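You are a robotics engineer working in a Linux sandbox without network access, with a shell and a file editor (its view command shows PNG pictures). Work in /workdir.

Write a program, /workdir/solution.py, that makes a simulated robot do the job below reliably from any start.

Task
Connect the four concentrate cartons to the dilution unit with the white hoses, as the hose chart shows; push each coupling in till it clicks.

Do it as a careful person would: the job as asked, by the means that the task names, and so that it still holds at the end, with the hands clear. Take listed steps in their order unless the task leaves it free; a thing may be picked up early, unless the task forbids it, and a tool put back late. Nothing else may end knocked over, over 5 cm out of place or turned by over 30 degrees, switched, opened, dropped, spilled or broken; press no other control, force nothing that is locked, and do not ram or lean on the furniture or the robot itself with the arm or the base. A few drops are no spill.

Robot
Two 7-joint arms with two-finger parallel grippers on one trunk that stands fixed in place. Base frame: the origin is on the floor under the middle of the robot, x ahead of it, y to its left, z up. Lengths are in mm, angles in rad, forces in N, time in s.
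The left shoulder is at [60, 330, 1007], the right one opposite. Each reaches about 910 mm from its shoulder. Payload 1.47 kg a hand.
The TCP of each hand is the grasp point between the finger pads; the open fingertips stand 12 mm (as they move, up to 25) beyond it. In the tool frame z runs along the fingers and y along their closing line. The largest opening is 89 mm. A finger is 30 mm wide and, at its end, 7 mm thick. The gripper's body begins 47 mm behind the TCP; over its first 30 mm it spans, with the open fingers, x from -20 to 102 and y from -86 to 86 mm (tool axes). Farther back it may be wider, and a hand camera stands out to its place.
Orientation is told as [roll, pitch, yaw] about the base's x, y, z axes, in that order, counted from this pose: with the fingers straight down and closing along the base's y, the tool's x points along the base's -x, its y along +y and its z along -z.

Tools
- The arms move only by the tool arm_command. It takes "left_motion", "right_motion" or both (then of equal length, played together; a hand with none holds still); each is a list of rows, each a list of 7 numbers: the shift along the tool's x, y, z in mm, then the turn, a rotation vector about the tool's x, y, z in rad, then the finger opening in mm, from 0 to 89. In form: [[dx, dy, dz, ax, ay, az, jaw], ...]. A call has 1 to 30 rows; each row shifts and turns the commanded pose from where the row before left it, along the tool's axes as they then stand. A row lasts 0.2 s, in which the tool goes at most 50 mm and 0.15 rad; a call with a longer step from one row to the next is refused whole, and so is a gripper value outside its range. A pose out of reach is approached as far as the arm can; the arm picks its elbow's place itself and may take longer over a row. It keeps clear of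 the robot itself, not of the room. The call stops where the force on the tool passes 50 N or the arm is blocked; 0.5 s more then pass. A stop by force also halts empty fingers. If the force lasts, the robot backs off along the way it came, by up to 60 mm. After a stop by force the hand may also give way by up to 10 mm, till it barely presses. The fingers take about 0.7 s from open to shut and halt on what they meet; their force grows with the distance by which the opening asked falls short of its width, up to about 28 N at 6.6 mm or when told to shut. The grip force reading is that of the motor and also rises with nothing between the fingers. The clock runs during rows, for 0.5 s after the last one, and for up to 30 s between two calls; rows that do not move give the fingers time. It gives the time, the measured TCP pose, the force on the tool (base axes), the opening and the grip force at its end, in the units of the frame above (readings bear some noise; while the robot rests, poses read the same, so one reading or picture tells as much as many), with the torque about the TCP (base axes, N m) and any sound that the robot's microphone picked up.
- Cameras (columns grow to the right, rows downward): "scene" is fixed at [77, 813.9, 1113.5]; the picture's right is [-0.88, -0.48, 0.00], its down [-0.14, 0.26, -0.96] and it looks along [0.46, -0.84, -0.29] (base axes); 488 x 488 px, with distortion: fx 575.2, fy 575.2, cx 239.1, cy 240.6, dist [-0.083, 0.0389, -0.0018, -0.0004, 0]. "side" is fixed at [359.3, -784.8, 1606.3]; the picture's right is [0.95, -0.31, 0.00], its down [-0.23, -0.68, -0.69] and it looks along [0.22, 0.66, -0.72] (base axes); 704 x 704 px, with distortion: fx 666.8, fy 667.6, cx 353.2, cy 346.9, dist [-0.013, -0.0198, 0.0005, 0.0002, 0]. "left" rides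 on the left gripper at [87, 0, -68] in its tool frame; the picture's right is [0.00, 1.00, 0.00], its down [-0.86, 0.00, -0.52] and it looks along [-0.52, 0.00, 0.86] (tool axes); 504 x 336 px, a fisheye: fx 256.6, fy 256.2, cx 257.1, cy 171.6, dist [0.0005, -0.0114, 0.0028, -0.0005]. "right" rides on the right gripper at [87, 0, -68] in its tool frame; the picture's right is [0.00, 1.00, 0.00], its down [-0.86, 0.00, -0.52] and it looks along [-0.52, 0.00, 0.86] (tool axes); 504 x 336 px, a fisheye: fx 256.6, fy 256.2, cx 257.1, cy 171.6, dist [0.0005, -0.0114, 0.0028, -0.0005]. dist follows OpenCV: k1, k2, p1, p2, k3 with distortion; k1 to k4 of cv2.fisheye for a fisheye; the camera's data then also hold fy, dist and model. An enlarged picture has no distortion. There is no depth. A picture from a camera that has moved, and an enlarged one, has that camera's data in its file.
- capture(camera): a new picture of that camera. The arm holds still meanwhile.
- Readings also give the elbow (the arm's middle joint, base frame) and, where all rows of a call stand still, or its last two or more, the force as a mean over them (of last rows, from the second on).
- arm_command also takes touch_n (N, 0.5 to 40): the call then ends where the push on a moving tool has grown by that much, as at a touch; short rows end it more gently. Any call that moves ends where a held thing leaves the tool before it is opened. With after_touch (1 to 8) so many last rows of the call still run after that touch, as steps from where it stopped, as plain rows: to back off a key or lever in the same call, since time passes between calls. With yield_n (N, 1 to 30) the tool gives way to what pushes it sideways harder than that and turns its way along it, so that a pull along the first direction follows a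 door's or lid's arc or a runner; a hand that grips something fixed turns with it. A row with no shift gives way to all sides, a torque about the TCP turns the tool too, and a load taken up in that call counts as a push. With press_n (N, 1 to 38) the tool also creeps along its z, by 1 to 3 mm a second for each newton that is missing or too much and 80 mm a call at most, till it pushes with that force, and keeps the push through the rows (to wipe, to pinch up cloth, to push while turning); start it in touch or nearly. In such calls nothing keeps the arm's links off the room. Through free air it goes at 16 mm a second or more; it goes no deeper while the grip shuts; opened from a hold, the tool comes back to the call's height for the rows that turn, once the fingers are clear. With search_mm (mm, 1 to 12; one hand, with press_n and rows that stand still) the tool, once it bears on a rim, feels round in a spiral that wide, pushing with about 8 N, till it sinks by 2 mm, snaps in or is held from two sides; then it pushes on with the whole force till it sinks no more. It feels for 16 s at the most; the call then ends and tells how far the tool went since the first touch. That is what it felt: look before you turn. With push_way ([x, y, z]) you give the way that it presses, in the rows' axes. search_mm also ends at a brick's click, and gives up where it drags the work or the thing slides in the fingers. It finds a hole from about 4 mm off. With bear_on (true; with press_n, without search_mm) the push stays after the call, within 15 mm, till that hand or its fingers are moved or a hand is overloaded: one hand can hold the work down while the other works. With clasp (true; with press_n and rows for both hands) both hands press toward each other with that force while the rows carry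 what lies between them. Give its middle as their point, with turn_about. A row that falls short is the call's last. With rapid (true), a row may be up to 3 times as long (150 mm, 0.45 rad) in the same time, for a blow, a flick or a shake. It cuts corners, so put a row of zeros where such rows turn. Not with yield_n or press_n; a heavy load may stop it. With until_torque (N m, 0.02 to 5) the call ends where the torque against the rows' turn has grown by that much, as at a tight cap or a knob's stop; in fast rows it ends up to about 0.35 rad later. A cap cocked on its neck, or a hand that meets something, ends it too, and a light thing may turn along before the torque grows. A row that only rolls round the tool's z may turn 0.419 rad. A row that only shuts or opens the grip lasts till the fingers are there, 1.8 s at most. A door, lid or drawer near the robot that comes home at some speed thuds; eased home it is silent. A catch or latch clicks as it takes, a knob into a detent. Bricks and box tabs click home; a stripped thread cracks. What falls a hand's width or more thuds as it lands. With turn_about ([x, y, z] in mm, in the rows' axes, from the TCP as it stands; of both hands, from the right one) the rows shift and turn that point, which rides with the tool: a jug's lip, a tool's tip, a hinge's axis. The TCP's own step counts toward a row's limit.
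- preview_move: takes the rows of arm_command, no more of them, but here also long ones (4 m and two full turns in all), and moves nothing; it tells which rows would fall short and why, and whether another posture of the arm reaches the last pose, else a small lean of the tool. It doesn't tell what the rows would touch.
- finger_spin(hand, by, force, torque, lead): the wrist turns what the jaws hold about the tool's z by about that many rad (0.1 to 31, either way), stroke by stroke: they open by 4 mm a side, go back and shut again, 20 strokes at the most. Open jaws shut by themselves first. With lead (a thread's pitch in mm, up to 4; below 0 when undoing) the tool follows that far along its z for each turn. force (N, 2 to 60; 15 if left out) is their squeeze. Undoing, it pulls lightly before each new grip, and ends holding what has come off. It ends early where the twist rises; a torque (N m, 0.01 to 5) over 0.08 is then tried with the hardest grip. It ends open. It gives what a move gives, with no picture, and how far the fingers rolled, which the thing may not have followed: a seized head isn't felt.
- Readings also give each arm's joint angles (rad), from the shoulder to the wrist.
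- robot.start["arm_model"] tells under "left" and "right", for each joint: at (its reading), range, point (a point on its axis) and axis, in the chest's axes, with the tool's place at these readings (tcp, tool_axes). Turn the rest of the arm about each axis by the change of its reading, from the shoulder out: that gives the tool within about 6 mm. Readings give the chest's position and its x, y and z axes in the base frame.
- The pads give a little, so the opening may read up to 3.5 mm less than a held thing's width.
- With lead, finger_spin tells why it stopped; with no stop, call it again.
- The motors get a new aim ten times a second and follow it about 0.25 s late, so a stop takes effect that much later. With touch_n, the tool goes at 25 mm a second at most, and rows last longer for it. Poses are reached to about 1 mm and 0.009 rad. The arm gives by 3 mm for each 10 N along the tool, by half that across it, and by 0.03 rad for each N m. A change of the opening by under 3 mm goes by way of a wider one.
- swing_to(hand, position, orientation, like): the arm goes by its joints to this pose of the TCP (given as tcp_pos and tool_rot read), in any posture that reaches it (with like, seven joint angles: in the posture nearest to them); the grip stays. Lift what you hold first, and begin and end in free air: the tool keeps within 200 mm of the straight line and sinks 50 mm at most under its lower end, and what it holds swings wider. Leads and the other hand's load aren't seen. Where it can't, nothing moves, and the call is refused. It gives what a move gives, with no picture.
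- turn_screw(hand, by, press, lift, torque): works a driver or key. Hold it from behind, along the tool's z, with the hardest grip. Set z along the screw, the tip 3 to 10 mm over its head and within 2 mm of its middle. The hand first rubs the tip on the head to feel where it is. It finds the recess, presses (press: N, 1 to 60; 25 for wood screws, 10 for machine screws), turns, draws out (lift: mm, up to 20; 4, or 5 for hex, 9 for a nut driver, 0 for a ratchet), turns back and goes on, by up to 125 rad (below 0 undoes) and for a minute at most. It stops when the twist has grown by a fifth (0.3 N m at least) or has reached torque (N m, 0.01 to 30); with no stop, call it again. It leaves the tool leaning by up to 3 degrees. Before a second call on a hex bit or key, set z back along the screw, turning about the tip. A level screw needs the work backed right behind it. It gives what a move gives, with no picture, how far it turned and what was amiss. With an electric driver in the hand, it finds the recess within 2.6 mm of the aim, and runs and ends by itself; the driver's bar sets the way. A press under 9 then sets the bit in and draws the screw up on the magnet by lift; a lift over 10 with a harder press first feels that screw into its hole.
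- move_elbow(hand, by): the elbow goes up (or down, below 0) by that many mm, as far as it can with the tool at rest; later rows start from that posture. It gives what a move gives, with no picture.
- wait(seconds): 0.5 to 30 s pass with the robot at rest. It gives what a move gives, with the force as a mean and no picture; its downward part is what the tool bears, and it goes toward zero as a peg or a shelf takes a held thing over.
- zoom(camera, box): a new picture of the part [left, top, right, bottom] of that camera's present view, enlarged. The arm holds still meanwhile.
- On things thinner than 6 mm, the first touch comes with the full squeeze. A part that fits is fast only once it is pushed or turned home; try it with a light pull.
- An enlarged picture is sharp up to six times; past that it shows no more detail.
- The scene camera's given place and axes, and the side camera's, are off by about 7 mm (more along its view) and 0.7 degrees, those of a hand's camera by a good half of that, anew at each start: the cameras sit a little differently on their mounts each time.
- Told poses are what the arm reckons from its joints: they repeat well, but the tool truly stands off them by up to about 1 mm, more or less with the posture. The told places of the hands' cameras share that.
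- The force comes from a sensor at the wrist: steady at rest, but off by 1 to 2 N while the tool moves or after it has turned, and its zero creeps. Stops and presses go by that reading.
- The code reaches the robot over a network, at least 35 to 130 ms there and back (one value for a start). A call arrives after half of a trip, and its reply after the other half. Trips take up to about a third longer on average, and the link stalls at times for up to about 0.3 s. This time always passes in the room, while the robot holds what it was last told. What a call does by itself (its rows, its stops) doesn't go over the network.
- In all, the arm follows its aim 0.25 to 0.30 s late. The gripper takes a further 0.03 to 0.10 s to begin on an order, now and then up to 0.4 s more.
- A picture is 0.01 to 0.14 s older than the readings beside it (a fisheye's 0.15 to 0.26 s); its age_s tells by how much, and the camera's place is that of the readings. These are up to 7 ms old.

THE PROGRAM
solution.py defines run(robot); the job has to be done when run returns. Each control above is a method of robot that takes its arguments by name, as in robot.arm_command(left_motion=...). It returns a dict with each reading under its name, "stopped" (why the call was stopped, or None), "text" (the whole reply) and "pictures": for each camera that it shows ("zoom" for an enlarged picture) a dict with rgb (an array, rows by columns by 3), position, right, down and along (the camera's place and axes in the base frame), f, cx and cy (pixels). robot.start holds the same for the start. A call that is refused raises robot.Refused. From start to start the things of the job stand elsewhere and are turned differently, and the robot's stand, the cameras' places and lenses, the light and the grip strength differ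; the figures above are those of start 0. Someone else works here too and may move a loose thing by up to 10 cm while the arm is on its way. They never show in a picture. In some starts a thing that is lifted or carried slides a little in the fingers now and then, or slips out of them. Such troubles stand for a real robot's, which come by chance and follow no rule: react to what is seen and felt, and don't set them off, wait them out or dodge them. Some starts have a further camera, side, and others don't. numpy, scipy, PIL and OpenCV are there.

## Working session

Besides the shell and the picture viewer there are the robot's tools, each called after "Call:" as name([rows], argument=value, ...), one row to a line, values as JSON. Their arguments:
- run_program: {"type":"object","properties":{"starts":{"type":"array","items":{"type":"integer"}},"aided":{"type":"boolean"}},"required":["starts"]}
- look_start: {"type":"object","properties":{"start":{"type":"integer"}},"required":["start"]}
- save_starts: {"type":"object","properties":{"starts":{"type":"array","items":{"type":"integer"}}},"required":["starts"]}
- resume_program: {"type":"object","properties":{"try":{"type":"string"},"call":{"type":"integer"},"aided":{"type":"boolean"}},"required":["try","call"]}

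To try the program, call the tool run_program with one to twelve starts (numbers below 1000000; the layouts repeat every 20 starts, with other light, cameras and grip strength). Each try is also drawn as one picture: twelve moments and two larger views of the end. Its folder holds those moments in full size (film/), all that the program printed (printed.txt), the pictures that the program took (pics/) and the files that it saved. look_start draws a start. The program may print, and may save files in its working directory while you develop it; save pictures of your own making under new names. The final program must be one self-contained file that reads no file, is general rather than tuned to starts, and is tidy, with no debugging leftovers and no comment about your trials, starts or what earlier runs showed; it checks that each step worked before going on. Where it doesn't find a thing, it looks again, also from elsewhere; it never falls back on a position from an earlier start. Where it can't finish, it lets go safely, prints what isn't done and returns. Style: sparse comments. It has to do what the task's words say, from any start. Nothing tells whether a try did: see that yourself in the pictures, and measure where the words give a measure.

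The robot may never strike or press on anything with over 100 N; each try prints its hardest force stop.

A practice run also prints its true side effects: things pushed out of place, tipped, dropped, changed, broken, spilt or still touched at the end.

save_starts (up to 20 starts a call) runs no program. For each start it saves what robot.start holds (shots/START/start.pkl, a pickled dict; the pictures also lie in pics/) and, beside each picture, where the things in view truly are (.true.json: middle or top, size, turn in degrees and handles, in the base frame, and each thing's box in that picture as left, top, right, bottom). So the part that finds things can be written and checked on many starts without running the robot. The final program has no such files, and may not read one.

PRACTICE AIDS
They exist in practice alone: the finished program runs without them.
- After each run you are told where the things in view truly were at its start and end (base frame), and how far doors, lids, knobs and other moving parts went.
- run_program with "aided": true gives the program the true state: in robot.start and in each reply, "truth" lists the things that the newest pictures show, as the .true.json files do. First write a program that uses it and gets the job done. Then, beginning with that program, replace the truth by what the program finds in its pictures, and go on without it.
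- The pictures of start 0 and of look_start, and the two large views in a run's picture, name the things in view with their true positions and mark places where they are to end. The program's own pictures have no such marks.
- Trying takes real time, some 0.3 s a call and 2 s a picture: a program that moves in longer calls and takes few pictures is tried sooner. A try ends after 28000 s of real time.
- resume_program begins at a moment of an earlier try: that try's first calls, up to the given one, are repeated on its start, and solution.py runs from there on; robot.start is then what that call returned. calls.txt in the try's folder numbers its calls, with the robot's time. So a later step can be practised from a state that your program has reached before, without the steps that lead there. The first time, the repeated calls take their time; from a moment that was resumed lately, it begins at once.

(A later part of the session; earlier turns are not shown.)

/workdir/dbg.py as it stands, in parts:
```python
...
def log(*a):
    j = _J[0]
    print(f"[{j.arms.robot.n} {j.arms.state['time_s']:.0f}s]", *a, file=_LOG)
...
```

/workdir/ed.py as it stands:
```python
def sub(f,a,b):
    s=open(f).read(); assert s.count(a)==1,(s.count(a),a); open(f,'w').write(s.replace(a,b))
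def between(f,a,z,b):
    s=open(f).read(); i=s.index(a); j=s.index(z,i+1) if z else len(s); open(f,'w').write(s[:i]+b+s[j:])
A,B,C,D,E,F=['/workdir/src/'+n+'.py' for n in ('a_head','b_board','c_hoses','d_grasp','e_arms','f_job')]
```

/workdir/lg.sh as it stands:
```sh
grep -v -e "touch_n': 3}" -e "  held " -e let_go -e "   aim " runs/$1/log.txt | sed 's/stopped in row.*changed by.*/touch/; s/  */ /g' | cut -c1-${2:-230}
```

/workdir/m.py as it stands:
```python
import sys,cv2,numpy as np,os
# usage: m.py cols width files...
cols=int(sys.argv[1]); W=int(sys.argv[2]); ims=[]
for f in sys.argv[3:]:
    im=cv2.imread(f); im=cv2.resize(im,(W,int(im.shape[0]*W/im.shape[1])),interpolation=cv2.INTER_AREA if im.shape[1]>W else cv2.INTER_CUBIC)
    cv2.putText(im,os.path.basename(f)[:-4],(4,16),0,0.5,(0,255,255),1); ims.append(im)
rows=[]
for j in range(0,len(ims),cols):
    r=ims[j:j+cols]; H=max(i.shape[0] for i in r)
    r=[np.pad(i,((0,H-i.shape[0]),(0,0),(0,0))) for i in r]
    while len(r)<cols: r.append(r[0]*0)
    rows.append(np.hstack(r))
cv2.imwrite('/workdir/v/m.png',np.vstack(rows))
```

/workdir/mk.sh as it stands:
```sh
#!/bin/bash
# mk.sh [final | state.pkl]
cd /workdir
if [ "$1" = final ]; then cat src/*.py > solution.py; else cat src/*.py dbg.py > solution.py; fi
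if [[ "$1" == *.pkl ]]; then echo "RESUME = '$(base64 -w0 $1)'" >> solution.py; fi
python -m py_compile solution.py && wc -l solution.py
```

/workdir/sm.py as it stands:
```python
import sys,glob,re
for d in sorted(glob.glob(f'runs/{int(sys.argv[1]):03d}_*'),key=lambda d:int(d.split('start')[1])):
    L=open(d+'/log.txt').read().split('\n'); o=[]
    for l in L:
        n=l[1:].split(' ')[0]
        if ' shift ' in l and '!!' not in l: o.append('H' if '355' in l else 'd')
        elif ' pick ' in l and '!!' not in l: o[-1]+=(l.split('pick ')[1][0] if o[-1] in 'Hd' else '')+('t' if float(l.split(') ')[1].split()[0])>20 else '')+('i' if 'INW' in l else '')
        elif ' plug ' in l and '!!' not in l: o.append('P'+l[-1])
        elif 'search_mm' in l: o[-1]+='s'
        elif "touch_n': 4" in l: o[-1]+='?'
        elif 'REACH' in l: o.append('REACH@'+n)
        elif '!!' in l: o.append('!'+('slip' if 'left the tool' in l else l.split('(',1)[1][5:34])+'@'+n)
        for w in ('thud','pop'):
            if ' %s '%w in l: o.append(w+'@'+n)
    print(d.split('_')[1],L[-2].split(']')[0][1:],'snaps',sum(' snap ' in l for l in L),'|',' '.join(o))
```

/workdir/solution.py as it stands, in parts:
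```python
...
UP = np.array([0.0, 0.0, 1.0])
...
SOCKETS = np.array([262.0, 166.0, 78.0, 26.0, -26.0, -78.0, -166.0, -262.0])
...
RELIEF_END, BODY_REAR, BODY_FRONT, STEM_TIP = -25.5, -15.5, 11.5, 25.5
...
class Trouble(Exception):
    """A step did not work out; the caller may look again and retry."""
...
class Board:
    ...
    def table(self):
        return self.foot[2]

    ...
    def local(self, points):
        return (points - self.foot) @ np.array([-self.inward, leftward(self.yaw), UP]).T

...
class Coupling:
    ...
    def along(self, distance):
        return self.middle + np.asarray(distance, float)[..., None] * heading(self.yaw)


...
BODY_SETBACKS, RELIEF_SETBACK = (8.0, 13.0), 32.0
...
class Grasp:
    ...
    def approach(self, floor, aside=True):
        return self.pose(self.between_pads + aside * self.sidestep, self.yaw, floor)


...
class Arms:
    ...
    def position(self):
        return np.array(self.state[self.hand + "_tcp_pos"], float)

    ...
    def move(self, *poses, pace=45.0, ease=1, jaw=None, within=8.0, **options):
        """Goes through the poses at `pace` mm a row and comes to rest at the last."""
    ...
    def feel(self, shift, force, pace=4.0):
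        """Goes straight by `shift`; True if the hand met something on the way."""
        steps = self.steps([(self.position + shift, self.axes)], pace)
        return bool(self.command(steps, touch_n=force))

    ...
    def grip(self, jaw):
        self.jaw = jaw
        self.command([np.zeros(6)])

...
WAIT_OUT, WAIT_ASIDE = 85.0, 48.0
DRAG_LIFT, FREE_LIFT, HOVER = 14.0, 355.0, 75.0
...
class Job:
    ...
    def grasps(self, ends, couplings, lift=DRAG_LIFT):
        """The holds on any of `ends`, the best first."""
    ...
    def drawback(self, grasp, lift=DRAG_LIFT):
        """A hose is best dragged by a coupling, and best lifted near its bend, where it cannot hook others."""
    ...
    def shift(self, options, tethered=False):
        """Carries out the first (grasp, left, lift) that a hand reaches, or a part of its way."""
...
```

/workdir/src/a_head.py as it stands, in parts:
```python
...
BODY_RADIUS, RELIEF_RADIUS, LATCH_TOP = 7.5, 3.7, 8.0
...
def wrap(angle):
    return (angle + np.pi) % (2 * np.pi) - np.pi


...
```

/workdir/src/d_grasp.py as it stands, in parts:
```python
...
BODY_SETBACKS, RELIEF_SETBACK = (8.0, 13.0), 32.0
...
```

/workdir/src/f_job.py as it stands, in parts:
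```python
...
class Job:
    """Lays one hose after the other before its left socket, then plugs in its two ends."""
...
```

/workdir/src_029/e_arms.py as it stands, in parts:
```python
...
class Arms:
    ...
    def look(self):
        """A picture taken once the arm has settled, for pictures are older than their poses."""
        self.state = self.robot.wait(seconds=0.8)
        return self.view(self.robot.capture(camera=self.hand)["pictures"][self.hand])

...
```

Call:
resume_program(try="029_start64", call=297)

```text
start 64: the program ran to its end; ended at 866 s after 297 calls; force stops 0; side effects: none; picture: runs/031_start64/film.png
truly, at the start (base frame, mm): white suction hose middle [582.0, 350.0, 734.0]; orange hose coupling middle [678.0, 299.0, 737.0], turned -106.0 degrees; orange hose coupling middle [668.0, 262.0, 737.0], turned -106.0 degrees; white suction hose middle [421.0, 309.0, 734.0]; orange hose coupling middle [533.0, 355.0, 737.0], turned -80.0 degrees; orange hose coupling middle [543.0, 318.0, 737.0], turned -76.0 degrees; white suction hose middle [356.0, 241.0, 731.0]; orange hose coupling middle [473.0, 232.0, 738.0], turned 90.0 degrees; orange hose coupling middle [469.0, 209.0, 739.0], turned 70.0 degrees; white suction hose middle [455.0, 174.0, 734.0]; orange hose coupling middle [574.0, 197.0, 737.0], turned -88.0 degrees; orange hose coupling middle [575.0, 158.0, 737.0], turned -88.0 degrees; yellow concentrate carton middle [700.0, 6.0, 813.0], turned -90.0 degrees; red concentrate carton middle [700.0, 102.0, 813.0], turned -90.0 degrees; blue spray button middle [670.0, 200.0, 837.0], slid to -0.0 (shut 0.0, open 5.0); blue spray head middle [670.0, 200.0, 805.0], turned 0.0 degrees
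truly, at the end (base frame, mm): white suction hose middle [539.0, -102.0, 768.0]; orange hose coupling middle [644.0, -186.0, 786.0], turned 90.0 degrees; orange hose coupling middle [643.0, 6.0, 785.0], turned 90.0 degrees; white suction hose middle [422.0, 309.0, 734.0]; orange hose coupling middle [533.0, 353.0, 738.0], turned -80.0 degrees; orange hose coupling middle [543.0, 318.0, 737.0], turned -76.0 degrees; white suction hose middle [544.0, -204.0, 769.0]; orange hose coupling middle [644.0, -325.0, 786.0], turned 88.0 degrees; orange hose coupling middle [643.0, -83.0, 786.0], turned 93.0 degrees; white suction hose middle [535.0, -330.0, 761.0]; orange hose coupling middle [644.0, -238.0, 786.0], turned -89.0 degrees; orange hose coupling middle [644.0, -422.0, 786.0], turned -91.0 degrees; white spray button middle [662.0, -605.0, 839.0], slid to -0.0 (shut 0.0, open 5.0); white spray head middle [662.0, -605.0, 807.0], turned 70.0 degrees
truly, parts that move: blue spray button slides from 0 (shut) to 5 (open) mm: -0 at the start, -0 to -0 on the way, -0 at the end; white spray button slides from 0 (shut) to 5 (open) mm: -0 at the start, -0 to -0 on the way, -0 at the end; dip tube of the blue head turns from -32 (shut) to 32 (open) degrees: -0.1 at the start, -0.1 to -0.1 on the way, -0.1 at the end
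Not connected: carton 1 and inlet B
plugged 6
```

```bash
cd /workdir && grep -e survey -e pick -e '!!' -e shift -e plug runs/031_start64/log.txt | sed 's/stopped in row.*changed by.*/touch/; s/  */ /g' | cut -c1-130; python m.py 5 320 $(ls runs/031_start64/sv_*.png | head -15)
```

```text
[6 482s] survey r 146 (46,137,-37° 0.81 ?)
[6 482s] shift [(118, 14.0)]
[7 482s] pick r (46,137,-37° 0.81 ?) 115.5 [6.5 6.5] ss0 
[14 492s] !! pick Trouble('the fingers did not get down to the table')
[21 499s] survey r 146 (45,139,-41° 0.81 ?)
[21 499s] shift [(214, 14.0)]
[22 499s] pick r (45,139,-41° 0.81 ?) 45.5 [6.5 6.5] ss28 
[31 513s] !! pick Trouble('the fingers did not get down to the table')
[38 519s] survey r 146 (39,166,2° 0.82 ?)
[38 519s] shift [(118, 14.0)]
[41 530s] pick r (39,166,2° 0.82 ?) 135.5 [6.5 6.5] ss0 INW
[48 541s] !! pick Trouble('the fingers did not get down to the table')
[58 560s] survey r 146
[63 563s] survey r 14 (37,167,14° 0.60 ?)
[63 563s] shift [(118, 14.0)]
[64 563s] pick r (37,167,14° 0.60 ?) 155.5 [6.5 6.5] ss0 
[82 587s] survey r 146
[87 590s] survey r 14 (39,170,14° 0.64 ?)
[87 590s] shift [(118, 14.0)]
[88 590s] pick r (39,170,14° 0.64 ?) 135.5 [6.5 6.5] ss0 
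[95 601s] !! pick Trouble('the fingers did not get down to the table')
[102 607s] survey r 146
[107 610s] survey r 14 (38,171,3° 0.72 ?)
[107 610s] shift [(118, 14.0)]
[108 610s] pick r (38,171,3° 0.72 ?) 175.5 [6.5 6.5] ss0 
[128 641s] survey r 146 (40,156,-4° 0.76 ?)
[128 641s] shift [(118, 14.0)]
[129 641s] pick r (40,156,-4° 0.76 ?) 155.5 [6.5 6.5] ss0 
[147 665s] survey r 146 (21,155,2° 0.81 ?)
[147 665s] shift [(126, 14.0)]
[148 665s] pick r (21,155,2° 0.81 ?) 65.5 [6.5 6.5] ss24 
[159 681s] !! pick Trouble('the fingers did not get down to the table')
[166 687s] survey r 146 (21,152,-7° 0.70 ?)
[166 687s] shift [(118, 14.0)]
[167 687s] pick r (21,152,-7° 0.70 ?) 135.5 [6.5 6.5] ss0 
[175 699s] !! pick Trouble('the fingers did not get down to the table')
[182 705s] survey r 146 (22,153,-4° 0.80 ?)
[182 705s] shift [(118, 14.0)]
[183 705s] pick r (22,153,-4° 0.80 ?) 175.5 [6.5 6.5] ss0 
[201 730s] survey r 146 (33,155,-7° 0.75 ?)
[201 730s] shift [(118, 14.0)]
[202 730s] pick r (33,155,-7° 0.75 ?) 175.5 [6.5 6.5] ss0 
[220 756s] survey r 146 (20,155,4° 0.80 ?)
[220 756s] shift [(126, 14.0)]
[221 756s] pick r (20,155,4° 0.80 ?) 55.5 [6.5 6.5] ss14 
[241 787s] survey r 146 (42,91,-36° 0.80 ?)
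[242 787s] plug 4
[242 787s] pick r (42,91,-36° 0.80 ?) 13.0 [-3.7 6.5] ss2 
[251 800s] !! pick Trouble('the fingers did not get down to the table')
[258 806s] survey r 146 (41,91,-35° 0.80 ?)
[258 806s] shift [(118, 14.0)]
[259 806s] pick r (41,91,-35° 0.80 ?) 32.0 [6.5 6.5] ss0 
[278 834s] survey r 146 (46,93,-38° 0.82 ?)
[279 834s] plug 4
[279 834s] pick r (46,93,-38° 0.82 ?) 13.0 [6.5 6.5] ss6 
```

View /workdir/v/m.png

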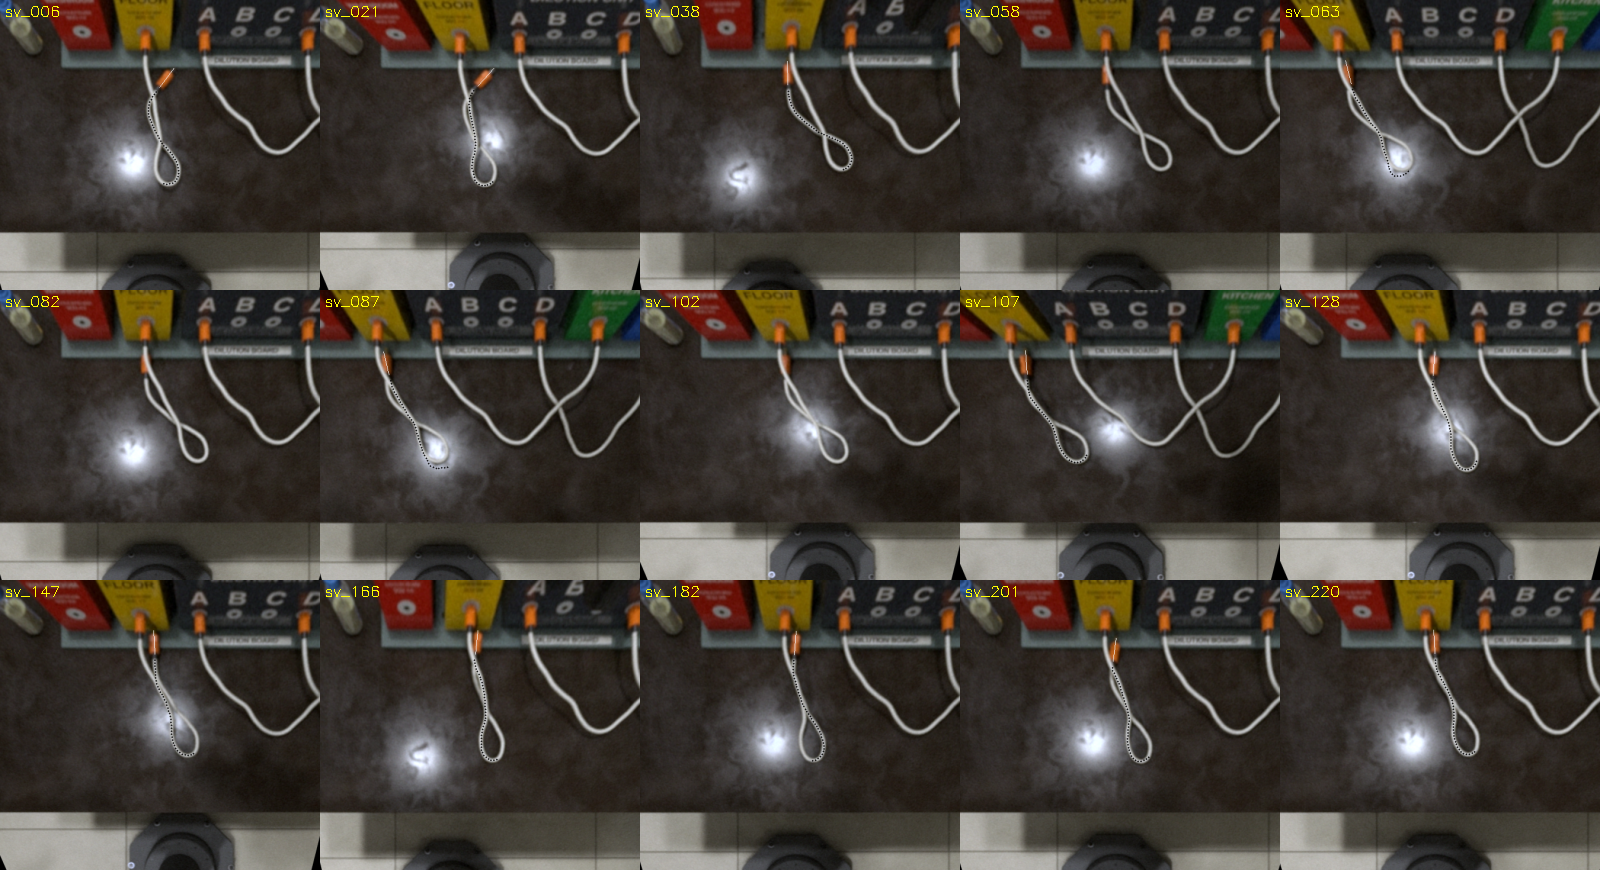

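```bash
cd /workdir && awk -F'[][ ]' '$2>=6 && $2<=48 || $2>=148 && $2<=160 || $2>=221' runs/031_start64/log.txt | grep -v -e STEP -e let_go | sed 's/stopped in row.*changed by.*/touch/; s/  */ /g' | cut -c1-130; ls runs/031_start64/pics | head -30 | tr '\n' ' '
```

```text
[6 482s] survey r 146 (46,137,-37° 0.81 ?)
[6 482s] shift [(118, 14.0)]
[7 482s] pick r (46,137,-37° 0.81 ?) 115.5 [6.5 6.5] ss0 
[10 487s] aim [-1.9 2.9 0. ] 0.0
[12 488s] cmd r {'touch_n': 3} [149.6 146.3 32.5] F [1.2, 0.4, 1.8] w 18.4 touch
[14 492s] !! pick Trouble('the fingers did not get down to the table')
[21 499s] survey r 146 (45,139,-41° 0.81 ?)
[21 499s] shift [(214, 14.0)]
[22 499s] pick r (45,139,-41° 0.81 ?) 45.5 [6.5 6.5] ss28 
[25 503s] aim [0.5 3.5 0. ] 0.0
[27 505s] cmd r {'touch_n': 6} [ 81.5 165.9 47.2] F [0.5, 1.7, 0.1] w 18.4 None
[28 507s] cmd r {'touch_n': 6} [ 81.7 166.1 30.5] F [-1.7, 0.3, 4.4] w 18.8 None
[29 509s] cmd r {'touch_n': 6} [ 81.7 166.3 30.7] F [-1.4, 0.2, 2.8] w 18.8 touch
[31 513s] !! pick Trouble('the fingers did not get down to the table')
[38 519s] survey r 146 (39,166,2° 0.82 ?)
[38 519s] shift [(118, 14.0)]
[41 530s] pick r (39,166,2° 0.82 ?) 135.5 [6.5 6.5] ss0 INW
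[44 535s] aim [-3.2 1.4 0. ] 0.0
[46 537s] cmd r {'touch_n': 3} [143.7 97.6 31.4] F [0.3, -0.1, 1.5] w 18.4 touch
[48 541s] !! pick Trouble('the fingers did not get down to the table')
[148 665s] pick r (21,155,2° 0.81 ?) 65.5 [6.5 6.5] ss24 
[151 670s] aim [ 1.1 -3.8 0. ] 0.0
[155 674s] cmd r {'touch_n': 6} [ 85.1 145.4 47.4] F [0.9, -1.0, 0.1] w 18.8 None
[156 676s] cmd r {'touch_n': 6} [ 84.4 145.7 30.2] F [-1.2, -1.5, 4.4] w 18.8 None
[157 678s] cmd r {'touch_n': 6} [ 84.4 145.9 30.4] F [-0.1, -1.1, 1.3] w 18.8 touch
[159 681s] !! pick Trouble('the fingers did not get down to the table')
[221 756s] pick r (20,155,4° 0.80 ?) 55.5 [6.5 6.5] ss14 
[224 760s] aim [-2.6 5.4 0. ] 0.0
[226 762s] cmd r {'touch_n': 6} [ 76.5 149.6 47. ] F [-0.6, -1.4, 0.7] w 18.4 None
[227 764s] cmd r {'touch_n': 6} [ 75.1 150.1 30.4] F [1.2, -1.6, 4.0] w 18.4 None
[228 766s] cmd r {'touch_n': 6} [ 75.2 150.3 25. ] F [1.1, -1.2, 4.7] w 18.4 None
[230 770s] shut 4.4
[230 770s] held 4.4 [ 75.9 151.3 24.5]
[231 770s] cmd r {'touch_n': 5} [140.9 132.4 36.5] F [0.2, -0.1, -0.1] w 4.4 None
[232 776s] cmd r {'touch_n': 5} [121. 124.8 36.8] F [0.3, -0.3, -0.3] w 4.4 None
[233 779s] cmd r {'touch_n': 3} [120.9 124.7 29.5] F [0.3, 0.0, 0.0] w 4.4 None
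[241 787s] survey r 146 (42,91,-36° 0.80 ?)
[242 787s] plug 4
[242 787s] pick r (42,91,-36° 0.80 ?) 13.0 [-3.7 6.5] ss2 
[245 792s] aim [-1.6 -0.4 0. ] 0.2
[247 794s] cmd r {'touch_n': 6} [ 56.7 103.4 49.9] F [0.2, 0.3, 0.0] w 21.6 None
[248 795s] cmd r {'touch_n': 6} [ 57.3 102.2 50.2] F [0.1, -0.2, -0.3] w 21.6 None
[249 796s] cmd r {'touch_n': 6} [ 57. 102.1 38. ] F [-0.1, -0.2, 0.9] w 21.6 touch
[251 800s] !! pick Trouble('the fingers did not get down to the table')
[258 806s] survey r 146 (41,91,-35° 0.80 ?)
[258 806s] shift [(118, 14.0)]
[259 806s] pick r (41,91,-35° 0.80 ?) 32.0 [6.5 6.5] ss0 
[262 810s] aim [-0.9 -0. 0. ] -1.6
[264 812s] cmd r {'touch_n': 3} [ 68.3 109.8 27.3] F [-0.1, 0.2, -0.1] w 20.0 None
[265 814s] cmd r {'touch_n': 3} [ 68. 110.2 25.1] F [-0.1, -0.3, 0.5] w 20.0 touch
[267 818s] shut 8.8
[267 818s] held 8.8 [ 68. 110.2 25.9]
[268 818s] cmd r {'touch_n': 5} [103.1 117.4 38.7] F [-0.1, 0.4, 0.0] w 8.8 None
[269 824s] cmd r {'touch_n': 5} [ 97.6 117.5 38.7] F [0.5, -0.1, -0.4] w 8.8 None
[270 825s] cmd r {'touch_n': 3} [ 97.1 117.4 29.4] F [0.3, 0.1, 0.3] w 8.8 None
[278 834s] survey r 146 (46,93,-38° 0.82 ?)
[279 834s] plug 4
[279 834s] pick r (46,93,-38° 0.82 ?) 13.0 [6.5 6.5] ss6 
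[282 838s] aim [-0.7 -0.8 0. ] 0.2
[284 840s] cmd r {'touch_n': 6} [ 60.3 102.7 49.4] F [0.0, 0.2, 0.0] w 27.6 None
[285 841s] cmd r {'touch_n': 6} [ 60.8 102.9 30. ] F [-0.2, -0.1, -0.2] w 27.6 None
[286 843s] cmd r {'touch_n': 6} [ 60.5 103.5 27. ] F [-0.8, -0.5, 3.1] w 27.6 None
[288 847s] shut 14.8
[288 847s] held 14.8 [ 60.7 103.7 27.3]
[291 852s] ring 0.5
[291 852s] pitch 0.05
[292 854s] touching [ 41.9 -25.5 75.6]
[293 854s] cmd r {'touch_n': 5} [ 39.8 -25.9 75.5] F [0.4, 0.4, -0.2] w 14.8 touch
[294 855s] cmd r {'press_n': 26, 'search_mm': 7} [ 21.8 -26.4 76.5] F [0.2, -0.3, 0.0] w 14.8 snap stopped in row 6 (right hand): 
[297 866s] END [1, 2, 4, 5, 6, 7]
344_right.json 344_right.png 345_zoom.json 345_zoom.png 346_zoom.json 346_zoom.png 350_right.json 350_right.png 359_right.json 359_right.png 360_zoom.json 360_zoom.png 361_zoom.json 361_zoom.png 366_right.json 366_right.png 377_right.json 377_right.png 378_zoom.json 378_zoom.png 379_zoom.json 379_zoom.png 386_right.json 386_right.png 399_right.json 399_right.png 400_zoom.json 400_zoom.png 401_zoom.json 401_zoom.png 
```

```bash
cd /workdir && python - <<'E'
from ed import *
between(F,'    def close_on','    def let_go','''    def feel_down(self, grasp):
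        """Lowers the open fingers until they touch; returns their height over the table."""
        arms, floor = self.arms, grasp.approach(self.board.table)[0][2]
        for height, pace in ((3, 3), (-3, 1)):
            if arms.feel((floor + height - arms.position[2]) * UP, 6 if grasp.sidestep.any() else 3, pace):
                break
        return arms.position[2] - floor

    def close_on(self, grasp):
        arms = self.arms
        if grasp.sidestep.any():
            arms.move(grasp.approach(self.board.table + 22, aside=False), pace=4, within=1.5, touch_n=6)
        height = self.feel_down(grasp)
        if 3.5 < height < 7 and grasp.setback > RELIEF_SETBACK and grasp.gaps.min() > 6:
            # A finger stands on the hose.
            arms.move((arms.position + 6 * UP, arms.axes))
            arms.grip(grasp.opening + 18)
            height = self.feel_down(grasp)
        if height > 3.5:
            raise Trouble("the fingers did not get down to the table")
        arms.move((arms.position + max(1.2 if grasp.on_body else 0.6, -2 - height) * UP, arms.axes))
        arms.grip(0)
        if not -3.5 < arms.width - grasp.width < grasp.width / 4:
            raise Trouble("the fingers did not close on the part alone")

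''')
between(F,'        self.shift([(grasp, self.open_spot','    def advance','''        grasps = sorted(self.grasps([end], couplings), key=lambda grasp: self.drawback(grasp) + 0.6 * grasp.setback)
        self.shift([(grasp, self.open_spot(grasp) if grasp.setback < 80 else beside, DRAG_LIFT) for grasp in grasps],
                   tethered=True)

    def open_spot(self, grasp):
        """Where to take a hold so that its coupling lies clear of the plugged hoses, without crossing one."""
        points = np.array([grasp.point, grasp.point + grasp.sidestep, grasp.coupling.along(BODY_REAR)])
        hold, entry, body = self.board.local(points)[:, 1]
        taken = SOCKETS[list(self.plugged)]
        right, left = taken[taken < entry].max(initial=-np.inf), taken[taken > entry].min(initial=np.inf)
        return np.median([right + WAIT_ASIDE, body, left - WAIT_ASIDE]) + np.clip(hold - body, -20, 20)

''')
E
./mk.sh runs/029_start64/state_297.pkl; echo "STOP_AFTER=(1,4)" >> solution.py
```

```text
1357 solution.py
```

Call:
resume_program(try="029_start64", call=297)

```text
start 64: the program ran to its end; ended at 616 s after 97 calls; force stops 0; side effects: none; picture: runs/032_start64/film.png
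truly, at the start (base frame, mm): white suction hose middle [582.0, 350.0, 734.0]; orange hose coupling middle [678.0, 299.0, 737.0], turned -106.0 degrees; orange hose coupling middle [668.0, 262.0, 737.0], turned -106.0 degrees; white suction hose middle [421.0, 309.0, 734.0]; orange hose coupling middle [533.0, 355.0, 737.0], turned -80.0 degrees; orange hose coupling middle [543.0, 318.0, 737.0], turned -76.0 degrees; white suction hose middle [356.0, 241.0, 731.0]; orange hose coupling middle [473.0, 232.0, 738.0], turned 90.0 degrees; orange hose coupling middle [469.0, 209.0, 739.0], turned 70.0 degrees; white suction hose middle [455.0, 174.0, 734.0]; orange hose coupling middle [574.0, 197.0, 737.0], turned -88.0 degrees; orange hose coupling middle [575.0, 158.0, 737.0], turned -88.0 degrees; yellow concentrate carton middle [700.0, 6.0, 813.0], turned -90.0 degrees; red concentrate carton middle [700.0, 102.0, 813.0], turned -90.0 degrees; blue spray button middle [670.0, 200.0, 837.0], slid to -0.0 (shut 0.0, open 5.0); blue spray head middle [670.0, 200.0, 805.0], turned 0.0 degrees
truly, at the end (base frame, mm): white suction hose middle [537.0, -101.0, 771.0]; orange hose coupling middle [644.0, -186.0, 786.0], turned 90.0 degrees; orange hose coupling middle [643.0, 6.0, 786.0], turned 90.0 degrees; white suction hose middle [422.0, 309.0, 734.0]; orange hose coupling middle [533.0, 353.0, 738.0], turned -80.0 degrees; orange hose coupling middle [543.0, 318.0, 737.0], turned -76.0 degrees; white suction hose middle [543.0, -204.0, 770.0]; orange hose coupling middle [644.0, -325.0, 786.0], turned 88.0 degrees; orange hose coupling middle [644.0, -83.0, 786.0], turned 92.0 degrees; white suction hose middle [536.0, -330.0, 761.0]; orange hose coupling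 middle [644.0, -238.0, 786.0], turned -89.0 degrees; orange hose coupling middle [644.0, -422.0, 786.0], turned -91.0 degrees; white spray button middle [662.0, -605.0, 839.0], slid to -0.0 (shut 0.0, open 5.0); white spray head middle [662.0, -605.0, 807.0], turned 70.0 degrees
truly, parts that move: blue spray button slides from 0 (shut) to 5 (open) mm: -0 at the start, -0 to -0 on the way, -0 at the end; white spray button slides from 0 (shut) to 5 (open) mm: -0 at the start, -0 to -0 on the way, -0 at the end
Not connected: carton 1 and inlet B
plugged 6
```

```bash
cd /workdir && grep -v -e STEP -e let_go -e held runs/032_start64/log.txt | sed 's/stopped in row.*changed by.*/touch/; s/  */ /g' | cut -c1-110; ls runs/024_start44/state_2*.pkl runs/024_start44/state_3[0-2]?.pkl | tr '\n' ' '; grep -n "STEP (1, 4)" runs/024_start44/log.txt | head -2; grep -n "STEP (1, 4)" runs/024_start16/log.txt | head -2;  ./mk.sh runs/029_start66/state_424.pkl
```

```text
[6 482s] survey r 146 (46,137,-37° 0.81 ?)
[6 482s] shift [(122, 14.0)]
[7 482s] pick r (46,137,-37° 0.81 ?) 8.0 [6.5 0.6] ss4 
[10 487s] aim [-0.6 -2. -0. ] 0.6
[12 489s] cmd r {'touch_n': 6} [ 57.7 137.7 49.5] F [0.2, -0.2, -0.2] w 22.0 None
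[13 490s] cmd r {'touch_n': 6} [ 57.1 138.6 39. ] F [0.0, 0.0, 1.7] w 22.4 touch
[15 494s] !! pick Trouble('the fingers did not get down to the table')
[22 500s] survey r 146 (46,138,-39° 0.82 ?)
[22 500s] shift [(136, 14.0)]
[23 500s] pick r (46,138,-39° 0.82 ?) 32.0 [6.5 1.1] ss22 
[26 504s] aim [ 1.5 -3.5 0. ] 0.0
[28 506s] cmd r {'touch_n': 6} [ 70.8 152. 47.3] F [0.8, -1.9, -0.2] w 14.4 None
[29 508s] cmd r {'touch_n': 6} [ 70.7 153.4 36.3] F [-1.0, -1.0, 1.8] w 14.4 touch
[31 512s] !! pick Trouble('the fingers did not get down to the table')
[38 519s] survey r 146 (44,129,-45° 0.82 ?)
[39 519s] plug 4
[39 519s] pick r (44,129,-45° 0.82 ?) 13.0 [6.5 2.7] ss2 
[42 524s] aim [-0.9 -1. 0. ] -0.1
[44 526s] cmd r {'touch_n': 6} [ 59.1 137.3 49.3] F [0.1, 0.1, -0.4] w 24.4 None
[45 526s] cmd r {'touch_n': 6} [ 59. 136.7 31.2] F [0.0, -0.6, 2.3] w 24.4 None
[46 528s] cmd r {'touch_n': 6} [ 58.4 137.1 27.4] F [-0.3, -0.6, 5.3] w 24.4 None
[48 532s] shut 18.8
[50 536s] !! pick Trouble('the fingers did not close on the part alone')
[57 542s] survey r 146 (45,123,-42° 0.82 ?)
[57 542s] shift [(146, 14.0)]
[58 542s] pick r (45,123,-42° 0.82 ?) 55.5 [6.5 6.5] ss22 
[61 547s] aim [-2. -3.5 0. ] 0.0
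[63 549s] cmd r {'touch_n': 6} [ 88.1 154.4 47.8] F [-0.1, -1.2, 0.0] w 18.4 None
[64 551s] cmd r {'touch_n': 6} [ 88.5 154.9 28.2] F [0.1, -0.7, 0.8] w 18.4 None
[65 552s] cmd r {'touch_n': 6} [ 88.2 154.4 25.2] F [-0.3, -0.9, 1.3] w 18.4 touch
[67 557s] shut 4.8
[68 557s] cmd r {'touch_n': 5} [140.7 141. 39.1] F [0.5, 0.0, -0.2] w 4.8 None
[69 563s] cmd r {'touch_n': 5} [120.4 146.2 38.9] F [-0.1, 0.0, -0.2] w 4.8 None
[70 566s] cmd r {'touch_n': 3} [120.6 146.3 29.2] F [0.5, -0.6, -0.2] w 4.8 None
[78 574s] survey r 146 (44,107,-46° 0.82 ?)
[79 574s] plug 4
[79 574s] pick r (44,107,-46° 0.82 ?) 13.0 [6.5 6.5] ss0 
[82 579s] aim [-0.6 -1. -0. ] -1.1
[84 581s] cmd r {'touch_n': 3} [ 57.1 116.9 30.8] F [0.2, 0.0, 0.2] w 28.4 None
[85 583s] cmd r {'touch_n': 3} [ 57.1 117. 27.5] F [0.1, 0.0, 0.2] w 28.4 touch
[87 587s] shut 18.4
[90 591s] ring 0.6
[90 591s] pitch -0.16
[92 594s] touching [ 46.2 -25.4 73.7]
[93 594s] cmd r {'touch_n': 5} [ 44.5 -25.3 73.4] F [-0.7, 0.2, -0.2] w 15.2 touch
[97 616s] END [1, 2, 4, 5, 6, 7]
runs/024_start44/state_220.pkl runs/024_start44/state_241.pkl runs/024_start44/state_265.pkl runs/024_start44/state_270.pkl runs/024_start44/state_285.pkl runs/024_start44/state_298.pkl runs/024_start44/state_312.pkl 109:[265 458s] STEP (1, 4) [1, 2, 5, 6, 7]
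114:[270 462s] STEP (1, 4) [1, 2, 5, 6, 7]
102:[256 435s] STEP (1, 4) [1, 2, 5, 6, 7]
110:[272 463s] STEP (1, 4) [1, 2, 5, 6, 7]
1357 solution.py
```

Call:
resume_program(try="029_start66", call=424)

```text
start 66: the program ran to its end; ended at 919 s after 224 calls; force stops 0; side effects: none; picture: runs/033_start66/film.png
truly, at the start (base frame, mm): white suction hose middle [367.0, 267.0, 737.0]; orange hose coupling middle [451.0, 348.0, 739.0], turned 139.0 degrees; orange hose coupling middle [475.0, 316.0, 738.0], turned 110.0 degrees; white suction hose middle [408.0, 210.0, 734.0]; orange hose coupling middle [526.0, 217.0, 737.0], turned -96.0 degrees; orange hose coupling middle [530.0, 195.0, 737.0], turned -90.0 degrees; white suction hose middle [360.0, 103.0, 736.0]; orange hose coupling middle [463.0, 164.0, 738.0], turned -66.0 degrees; orange hose coupling middle [476.0, 139.0, 738.0], turned -67.0 degrees; white suction hose middle [428.0, 74.0, 735.0]; orange hose coupling middle [549.0, 86.0, 738.0], turned -94.0 degrees; orange hose coupling middle [546.0, 42.0, 738.0], turned -96.0 degrees; blue spray button middle [620.0, 100.0, 837.0], slid to -0.0 (shut 0.0, open 5.0); blue spray head middle [620.0, 100.0, 805.0], turned 0.0 degrees; blue-topped spray bottle middle [620.0, 100.0, 776.0], turned 0.0 degrees; sponge middle [640.0, 270.0, 746.0]
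truly, at the end (base frame, mm): white suction hose middle [491.0, -131.0, 770.0]; orange hose coupling middle [590.0, -251.0, 786.0], turned 88.0 degrees; orange hose coupling middle [596.0, -16.0, 786.0], turned 90.0 degrees; white suction hose middle [468.0, -266.0, 778.0]; orange hose coupling middle [588.0, -303.0, 786.0], turned 88.0 degrees; orange hose coupling middle [579.0, -227.0, 752.0], turned 80.0 degrees; white suction hose middle [486.0, -320.0, 769.0]; orange hose coupling middle [591.0, -200.0, 786.0], turned -89.0 degrees; orange hose coupling middle [584.0, -442.0, 786.0], turned -94.0 degrees; white suction hose middle [476.0, -445.0, 764.0]; orange hose coupling middle [582.0, -539.0, 786.0], turned 87.0 degrees; orange hose coupling middle [586.0, -356.0, 785.0], turned 90.0 degrees; green concentrate carton middle [642.0, -445.0, 813.0], turned -92.0 degrees; blue concentrate carton middle [640.0, -541.0, 813.0], turned -92.0 degrees; white spray button middle [612.0, -705.0, 839.0], slid to -0.0 (shut 0.0, open 5.0)
truly, parts that move: blue spray button slides from 0 (shut) to 5 (open) mm: -0 at the start, -0 to -0 on the way, -0 at the end; white spray button slides from 0 (shut) to 5 (open) mm: -0 at the start, -0 to -0 on the way, -0 at the end
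Not connected: carton 2 and inlet C
plugged 7
```

```bash
cd /workdir && grep -v -e STEP -e let_go -e held runs/033_start66/log.txt | sed 's/stopped in row.*changed by.*/touch/; s/  */ /g' | cut -c1-110 | head -40; python m.py 4 400 $(ls runs/033_start66/sv_*.png | head -8)
```

```text
[6 678s] survey r -46 (5,51,-0° 0.63 ?)
[6 678s] shift [(22, 14.0)]
[7 678s] pick r (5,51,-0° 0.63 ?) 155.5 [6.5 6.5] ss0 
[10 682s] aim [-0.7 6. 0. ] 0.0
[12 684s] cmd r {'touch_n': 3} [158.3 34.4 29.2] F [0.0, 0.1, 0.5] w 18.8 None
[13 686s] cmd r {'touch_n': 3} [158.4 34.2 25.3] F [0.1, 0.2, -0.2] w 18.8 touch
[15 690s] shut 0.0
[17 692s] !! pick Trouble('the fingers did not close on the part alone')
[24 698s] survey r -46 (6,54,-7° 0.67 ?)
[24 698s] shift [(22, 14.0)]
[25 698s] pick r (6,54,-7° 0.67 ?) 85.5 [2.9 6.5] ss14 
[28 703s] !! aim Trouble('the hose is not where it was')
[35 709s] survey r -46 (8,56,-12° 0.69 ?)
[35 709s] shift [(134, 14.0)]
[36 709s] pick r (8,56,-12° 0.69 ?) 65.5 [6.5 6.5] ss32 
[39 714s] !! aim Trouble('the hose is not where it was')
[46 720s] survey r -46 (4,52,-1° 0.64 ?)
[46 720s] shift [(22, 14.0)]
[47 720s] pick r (4,52,-1° 0.64 ?) 175.5 [6.5 6.5] ss0 
[50 725s] aim [-0.6 3.4 0. ] 0.0
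[52 728s] cmd r {'touch_n': 3} [177.8 30.9 28.3] F [0.3, -0.1, -0.3] w 18.8 None
[53 730s] cmd r {'touch_n': 3} [178.1 31.2 25.5] F [-0.2, 0.0, 0.6] w 18.8 touch
[55 734s] shut 0.0
[57 737s] !! pick Trouble('the fingers did not close on the part alone')
[65 745s] survey r -46 (7,54,-10° 0.67 ?)
[65 745s] shift [(22, 14.0)]
[66 745s] pick r (7,54,-10° 0.67 ?) 105.5 [2.7 6.5] ss0 
[69 750s] !! aim Trouble('the hose is not where it was')
[76 755s] survey r -46 (8,56,-13° 0.69 ?)
[76 755s] shift [(22, 14.0)]
[77 755s] pick r (8,56,-13° 0.69 ?) 135.5 [5.8 4.2] ss0 
[80 760s] !! aim Trouble('the hose is not where it was')
[87 767s] survey r -46 (4,52,-1° 0.64 ?)
[87 767s] shift [(22, 14.0)]
[88 767s] pick r (4,52,-1° 0.64 ?) 155.5 [6.5 6.5] ss0 
[91 772s] aim [-0.6 6. 0. ] 0.0
[93 774s] cmd r {'touch_n': 3} [157.7 36. 28.3] F [0.0, 0.1, 0.6] w 18.8 None
[94 776s] cmd r {'touch_n': 3} [157.8 36.5 25.6] F [0.1, 0.3, 0.2] w 18.8 touch
[96 780s] shut 0.0
[98 782s] !! pick Trouble('the fingers did not close on the part alone')
```

View /workdir/v/m.png

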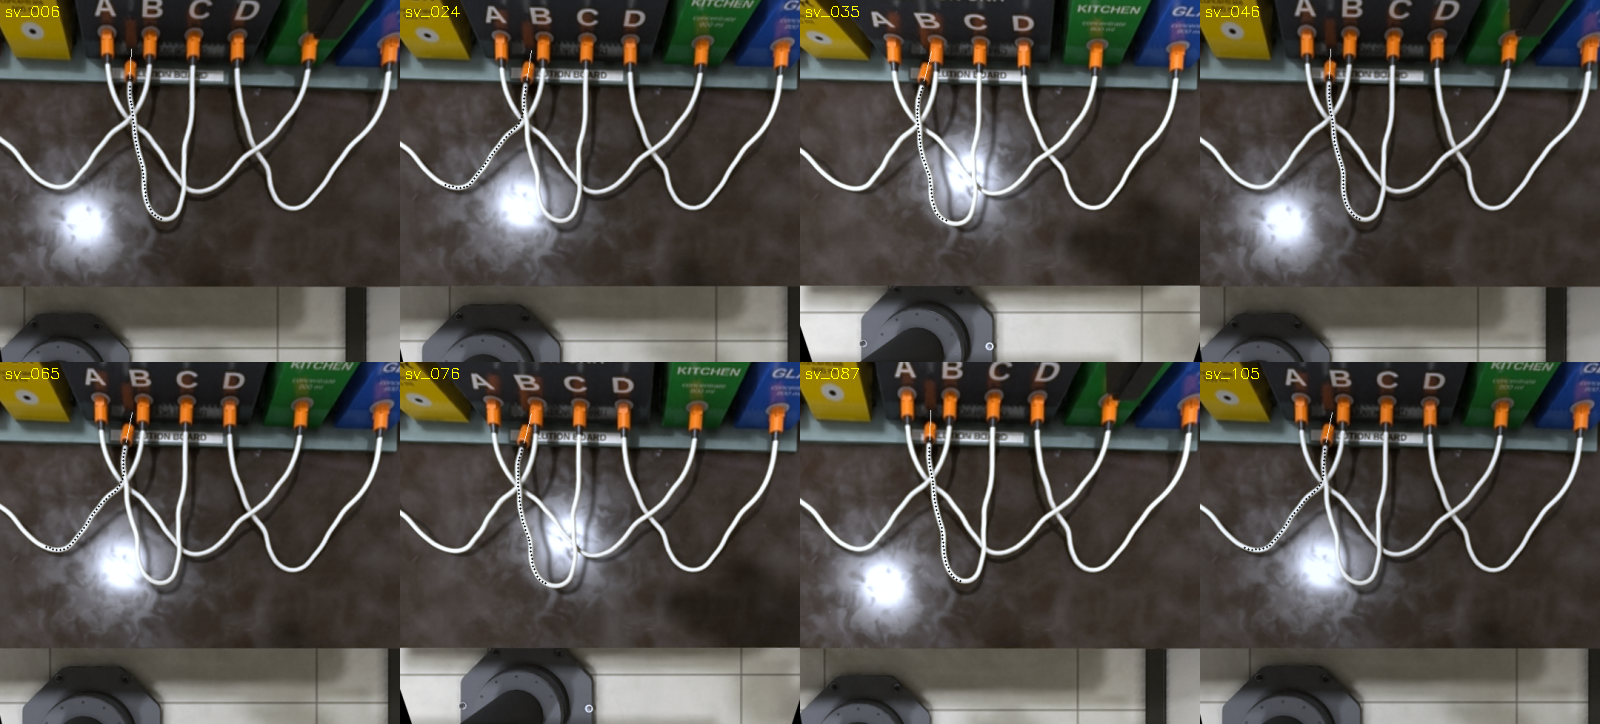

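```bash
cd /workdir && for n in 15 17 24 29; do python sm.py $n | grep slip | sed -E 's/ snaps.*\|//' | cut -c1-260; done; grep -h "cmd.*left the tool" runs/01[57]*/log.txt runs/02[49]*/log.txt | cut -c1-75
```

```text
start5 681 923s REACH@26 dr drt dr P5s P7s Hlt dr P2s P6s Hlt dr P1s P4s dr REACH@365 REACH@366 REACH@367 !right hand fell short of its @367 dr REACH@377 !fingers did not get down to t@381 REACH@383 dl !fingers did not get down to t@399 drt !fingers did not ge
start12 377 540s dr dl dr P5 P7 Hlt dr P2 P6s dr P1 P4 !slip@275 drt P4s dl P0 P3
start21 349 578s Hlt drt P5i P7s drt P2i P6 !slip@167 drt P6s Hlt drt P1 P4ss? dl REACH@303 P0 P3
start24 701 975s dr P5i thud@65 !slip@65 dr P5s P7s Hlt drt P2 P6s Hlti dr P1 drt drt drt drt drt drt d !and can take hold of the hose@364 drt drt drt drt drt drt drt drt drt drt drt drt drt drt drt drt drt drt drt drt
start26 685 1039s Hrt P5s P7iss? !coupling did not click')@91 P7is dr P2s P6s Hlt drt P1ss P4 !slip@252 drt drt drt drt drt drt drt drt drt drt drt drt drt drt drt drt drt drt drt drt drt drt drt drt drt drt
start29 525 784s dr P5i P7 dr P2 P6 dl P1 P4 !slip@200 drt drt drt drt drt drt drt drt drt drt drt drt P4s dl P0 P3 !slip@474 drt P3s
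start31 403 696s REACH@26 dr P5i P7i Hrt !fingers did not get down to t@105 Hrt drt dr P2ss drt P6 Hrt drt dr P1s P4 !slip@300 drt P4s dr P0s P3
start19 346 563s REACH@35 dr P5is P7i dr P2is P6 dr P1 !slip@225 P1s P4 dr P0s P3
start23 372 606s dr P5i !slip@78 P5i P7s Hlt dr P2s P6 Hlt drt P1s P4s dl P0 P3
start25 445 766s REACH@35 dr P5i P7i !slip@104 drt P7i !slip@145 drt P7 Hlt drt P2i P6s dlt dr P1is P4 dl P0 P3s
start36 395 693s REACH@34 dr P5i !slip@77 P5i P7is REACH@135 dr P2is P6 REACH@205 Hlt dr P1i drt P4s REACH@318 dl REACH@338 P0 P3
[275 390s]     cmd r {} [ 75.9  58.5 100.7] F [0.2, -0.5, -0.4] w 0.0  stop
[575 811s]     cmd r {} [107.  310.3 101.7] F [0.0, 0.8, 0.0] w 0.0  stoppe
[167 286s]     cmd r {} [ 81.6 -41.6 101. ] F [-0.2, -1.8, 0.2] w 0.0  stop
[65 99s]     cmd r {} [108.8  17.1  98.2] F [-0.2, 0.6, 0.3] w 0.0 thud sto
[252 480s]     cmd r {} [ 75.6  55.7 100.9] F [0.0, -0.1, 0.0] w 0.0  stopp
[200 323s]     cmd r {} [ 74.4  80.2 101.9] F [0.6, -2.0, 0.2] w 0.0  stopp
[474 699s]     cmd r {} [ 75.1 177.6 100.4] F [0.2, -1.2, 0.2] w 0.0  stopp
[300 529s]     cmd r {} [ 76.7  61.3 101.7] F [0.1, -0.7, 0.1] w 0.0  stopp
[225 383s]     cmd r {} [154.9 287.6 102.6] F [0.9, 0.5, 0.2] w 0.0  stoppe
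[78 125s]     cmd r {} [142.9  31.5 101.2] F [1.0, 0.9, 0.6] w 0.0  stopped
[104 174s]     cmd r {} [  76.4 -164.1  103. ] F [-0.7, -1.1, 0.2] w 0.0  s
[145 247s]     cmd r {} [  77.1 -180.8  101.5] F [-0.2, -0.3, 0.2] w 0.0  s
[77 119s]     cmd r {} [120.1  20.7 100.7] F [-0.6, -0.1, -0.3] w 0.0  stop
```

```bash
cd /workdir && python - <<'E'
from ed import *
between(D,'    yaws = coupling.yaw, coupling','    holds.append((RELIEF','''    skews = 0.0, np.clip(wrap(board.yaw - coupling.yaw), -0.35, 0.35)
    holds = [(setback, coupling.along(-setback), coupling.yaw + skew, BODY_RADIUS + 3.5 * abs(skew))
             for skew in skews for setback in BODY_SETBACKS]
''')
E
cat > drop.py <<'E'
_dropped = set()
_ins = Job.insert
def _ins2(s, index, middle):
    if index in (6, 4, 3) and index not in _dropped:
        _dropped.add(index); log('  DROP'); s.arms.grip(40); s.arms.look(); raise Trouble('dropped on purpose')
    return _ins(s, index, middle)
Job.insert = _ins2
E
grep "STEP" runs/029_start35/log.txt
```

```text
[40 54s] STEP (5,) []
[61 96s] STEP (5,) []
[80 124s] STEP (5,) []
[102 160s] STEP (5, 7) [5]
[129 206s] STEP (2,) [5, 7]
[151 248s] STEP (2,) [5, 7]
[176 284s] STEP (2, 6) [2, 5, 7]
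[199 318s] STEP (1,) [2, 5, 6, 7]
[220 354s] STEP (1,) [2, 5, 6, 7]
[240 385s] STEP (1,) [2, 5, 6, 7]
[263 420s] STEP (1, 4) [1, 2, 5, 6, 7]
[284 452s] STEP (0,) [1, 2, 4, 5, 6, 7]
[305 487s] STEP (0,) [1, 2, 4, 5, 6, 7]
[330 523s] STEP (0, 3) [0, 1, 2, 4, 5, 6, 7]
```

```bash
cd /workdir && ./mk.sh runs/029_start35/state_176.pkl; cat drop.py >> solution.py
```

```text
1358 solution.py
```

Call:
resume_program(try="029_start35", call=176)

```text
start 35: the program ran to its end; ended at 902 s after 384 calls; force stops 0; side effects: none; picture: runs/034_start35/film.png
truly, at the start (base frame, mm): white suction hose middle [357.0, 291.0, 734.0]; orange hose coupling middle [476.0, 316.0, 737.0], turned -87.0 degrees; orange hose coupling middle [478.0, 277.0, 737.0], turned -87.0 degrees; white suction hose middle [455.0, 153.0, 736.0]; orange hose coupling middle [564.0, 205.0, 738.0], turned -74.0 degrees; orange hose coupling middle [576.0, 168.0, 738.0], turned -75.0 degrees; white suction hose middle [349.0, 133.0, 736.0]; orange hose coupling middle [458.0, 97.0, 752.0], turned -118.0 degrees; orange hose coupling middle [467.0, 116.0, 738.0], turned -91.0 degrees; white suction hose middle [355.0, 66.0, 734.0]; orange hose coupling middle [473.0, 94.0, 737.0], turned -86.0 degrees; orange hose coupling middle [476.0, 55.0, 737.0], turned -86.0 degrees; blue spray button middle [570.0, 100.0, 837.0], slid to -0.0 (shut 0.0, open 5.0); yellow concentrate carton middle [600.0, -94.0, 813.0], turned -90.0 degrees; red concentrate carton middle [600.0, 2.0, 813.0], turned -90.0 degrees; blue spray head middle [570.0, 100.0, 805.0], turned 0.0 degrees
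truly, at the end (base frame, mm): white suction hose middle [443.0, -118.0, 768.0]; orange hose coupling middle [545.0, 1.0, 786.0], turned -88.0 degrees; orange hose coupling middle [546.0, -234.0, 785.0], turned -91.0 degrees; white suction hose middle [439.0, -188.0, 765.0]; orange hose coupling middle [546.0, -285.0, 785.0], turned 89.0 degrees; orange hose coupling middle [546.0, -94.0, 786.0], turned 91.0 degrees; white suction hose middle [438.0, -430.0, 764.0]; orange hose coupling middle [546.0, -521.0, 786.0], turned 89.0 degrees; orange hose coupling middle [546.0, -339.0, 786.0], turned 91.0 degrees; white suction hose middle [445.0, -305.0, 769.0]; orange hose coupling middle [545.0, -183.0, 786.0], turned -88.0 degrees; orange hose coupling middle [545.0, -425.0, 786.0], turned -92.0 degrees; green concentrate carton middle [603.0, -426.0, 813.0], turned -90.0 degrees; blue concentrate carton middle [603.0, -522.0, 813.0], turned -90.0 degrees; white spray button middle [562.0, -705.0, 839.0], slid to -0.0 (shut 0.0, open 5.0); white spray head middle [562.0, -705.0, 807.0], turned 70.0 degrees
truly, parts that move: blue spray button slides from 0 (shut) to 5 (open) mm: -0 at the start, -0 to -0 on the way, -0 at the end; white spray button slides from 0 (shut) to 5 (open) mm: -0 at the start, -0 to -0 on the way, -0 at the end; dip tube of the white head turns from -32 (shut) to 32 (open) degrees: -0.1 at the start, -0.1 to -0.1 on the way, -0.1 at the end; dip tube of the blue head turns from -32 (shut) to 32 (open) degrees: -0.1 at the start, -0.1 to -0.1 on the way, -0.1 at the end
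plugged 8
```

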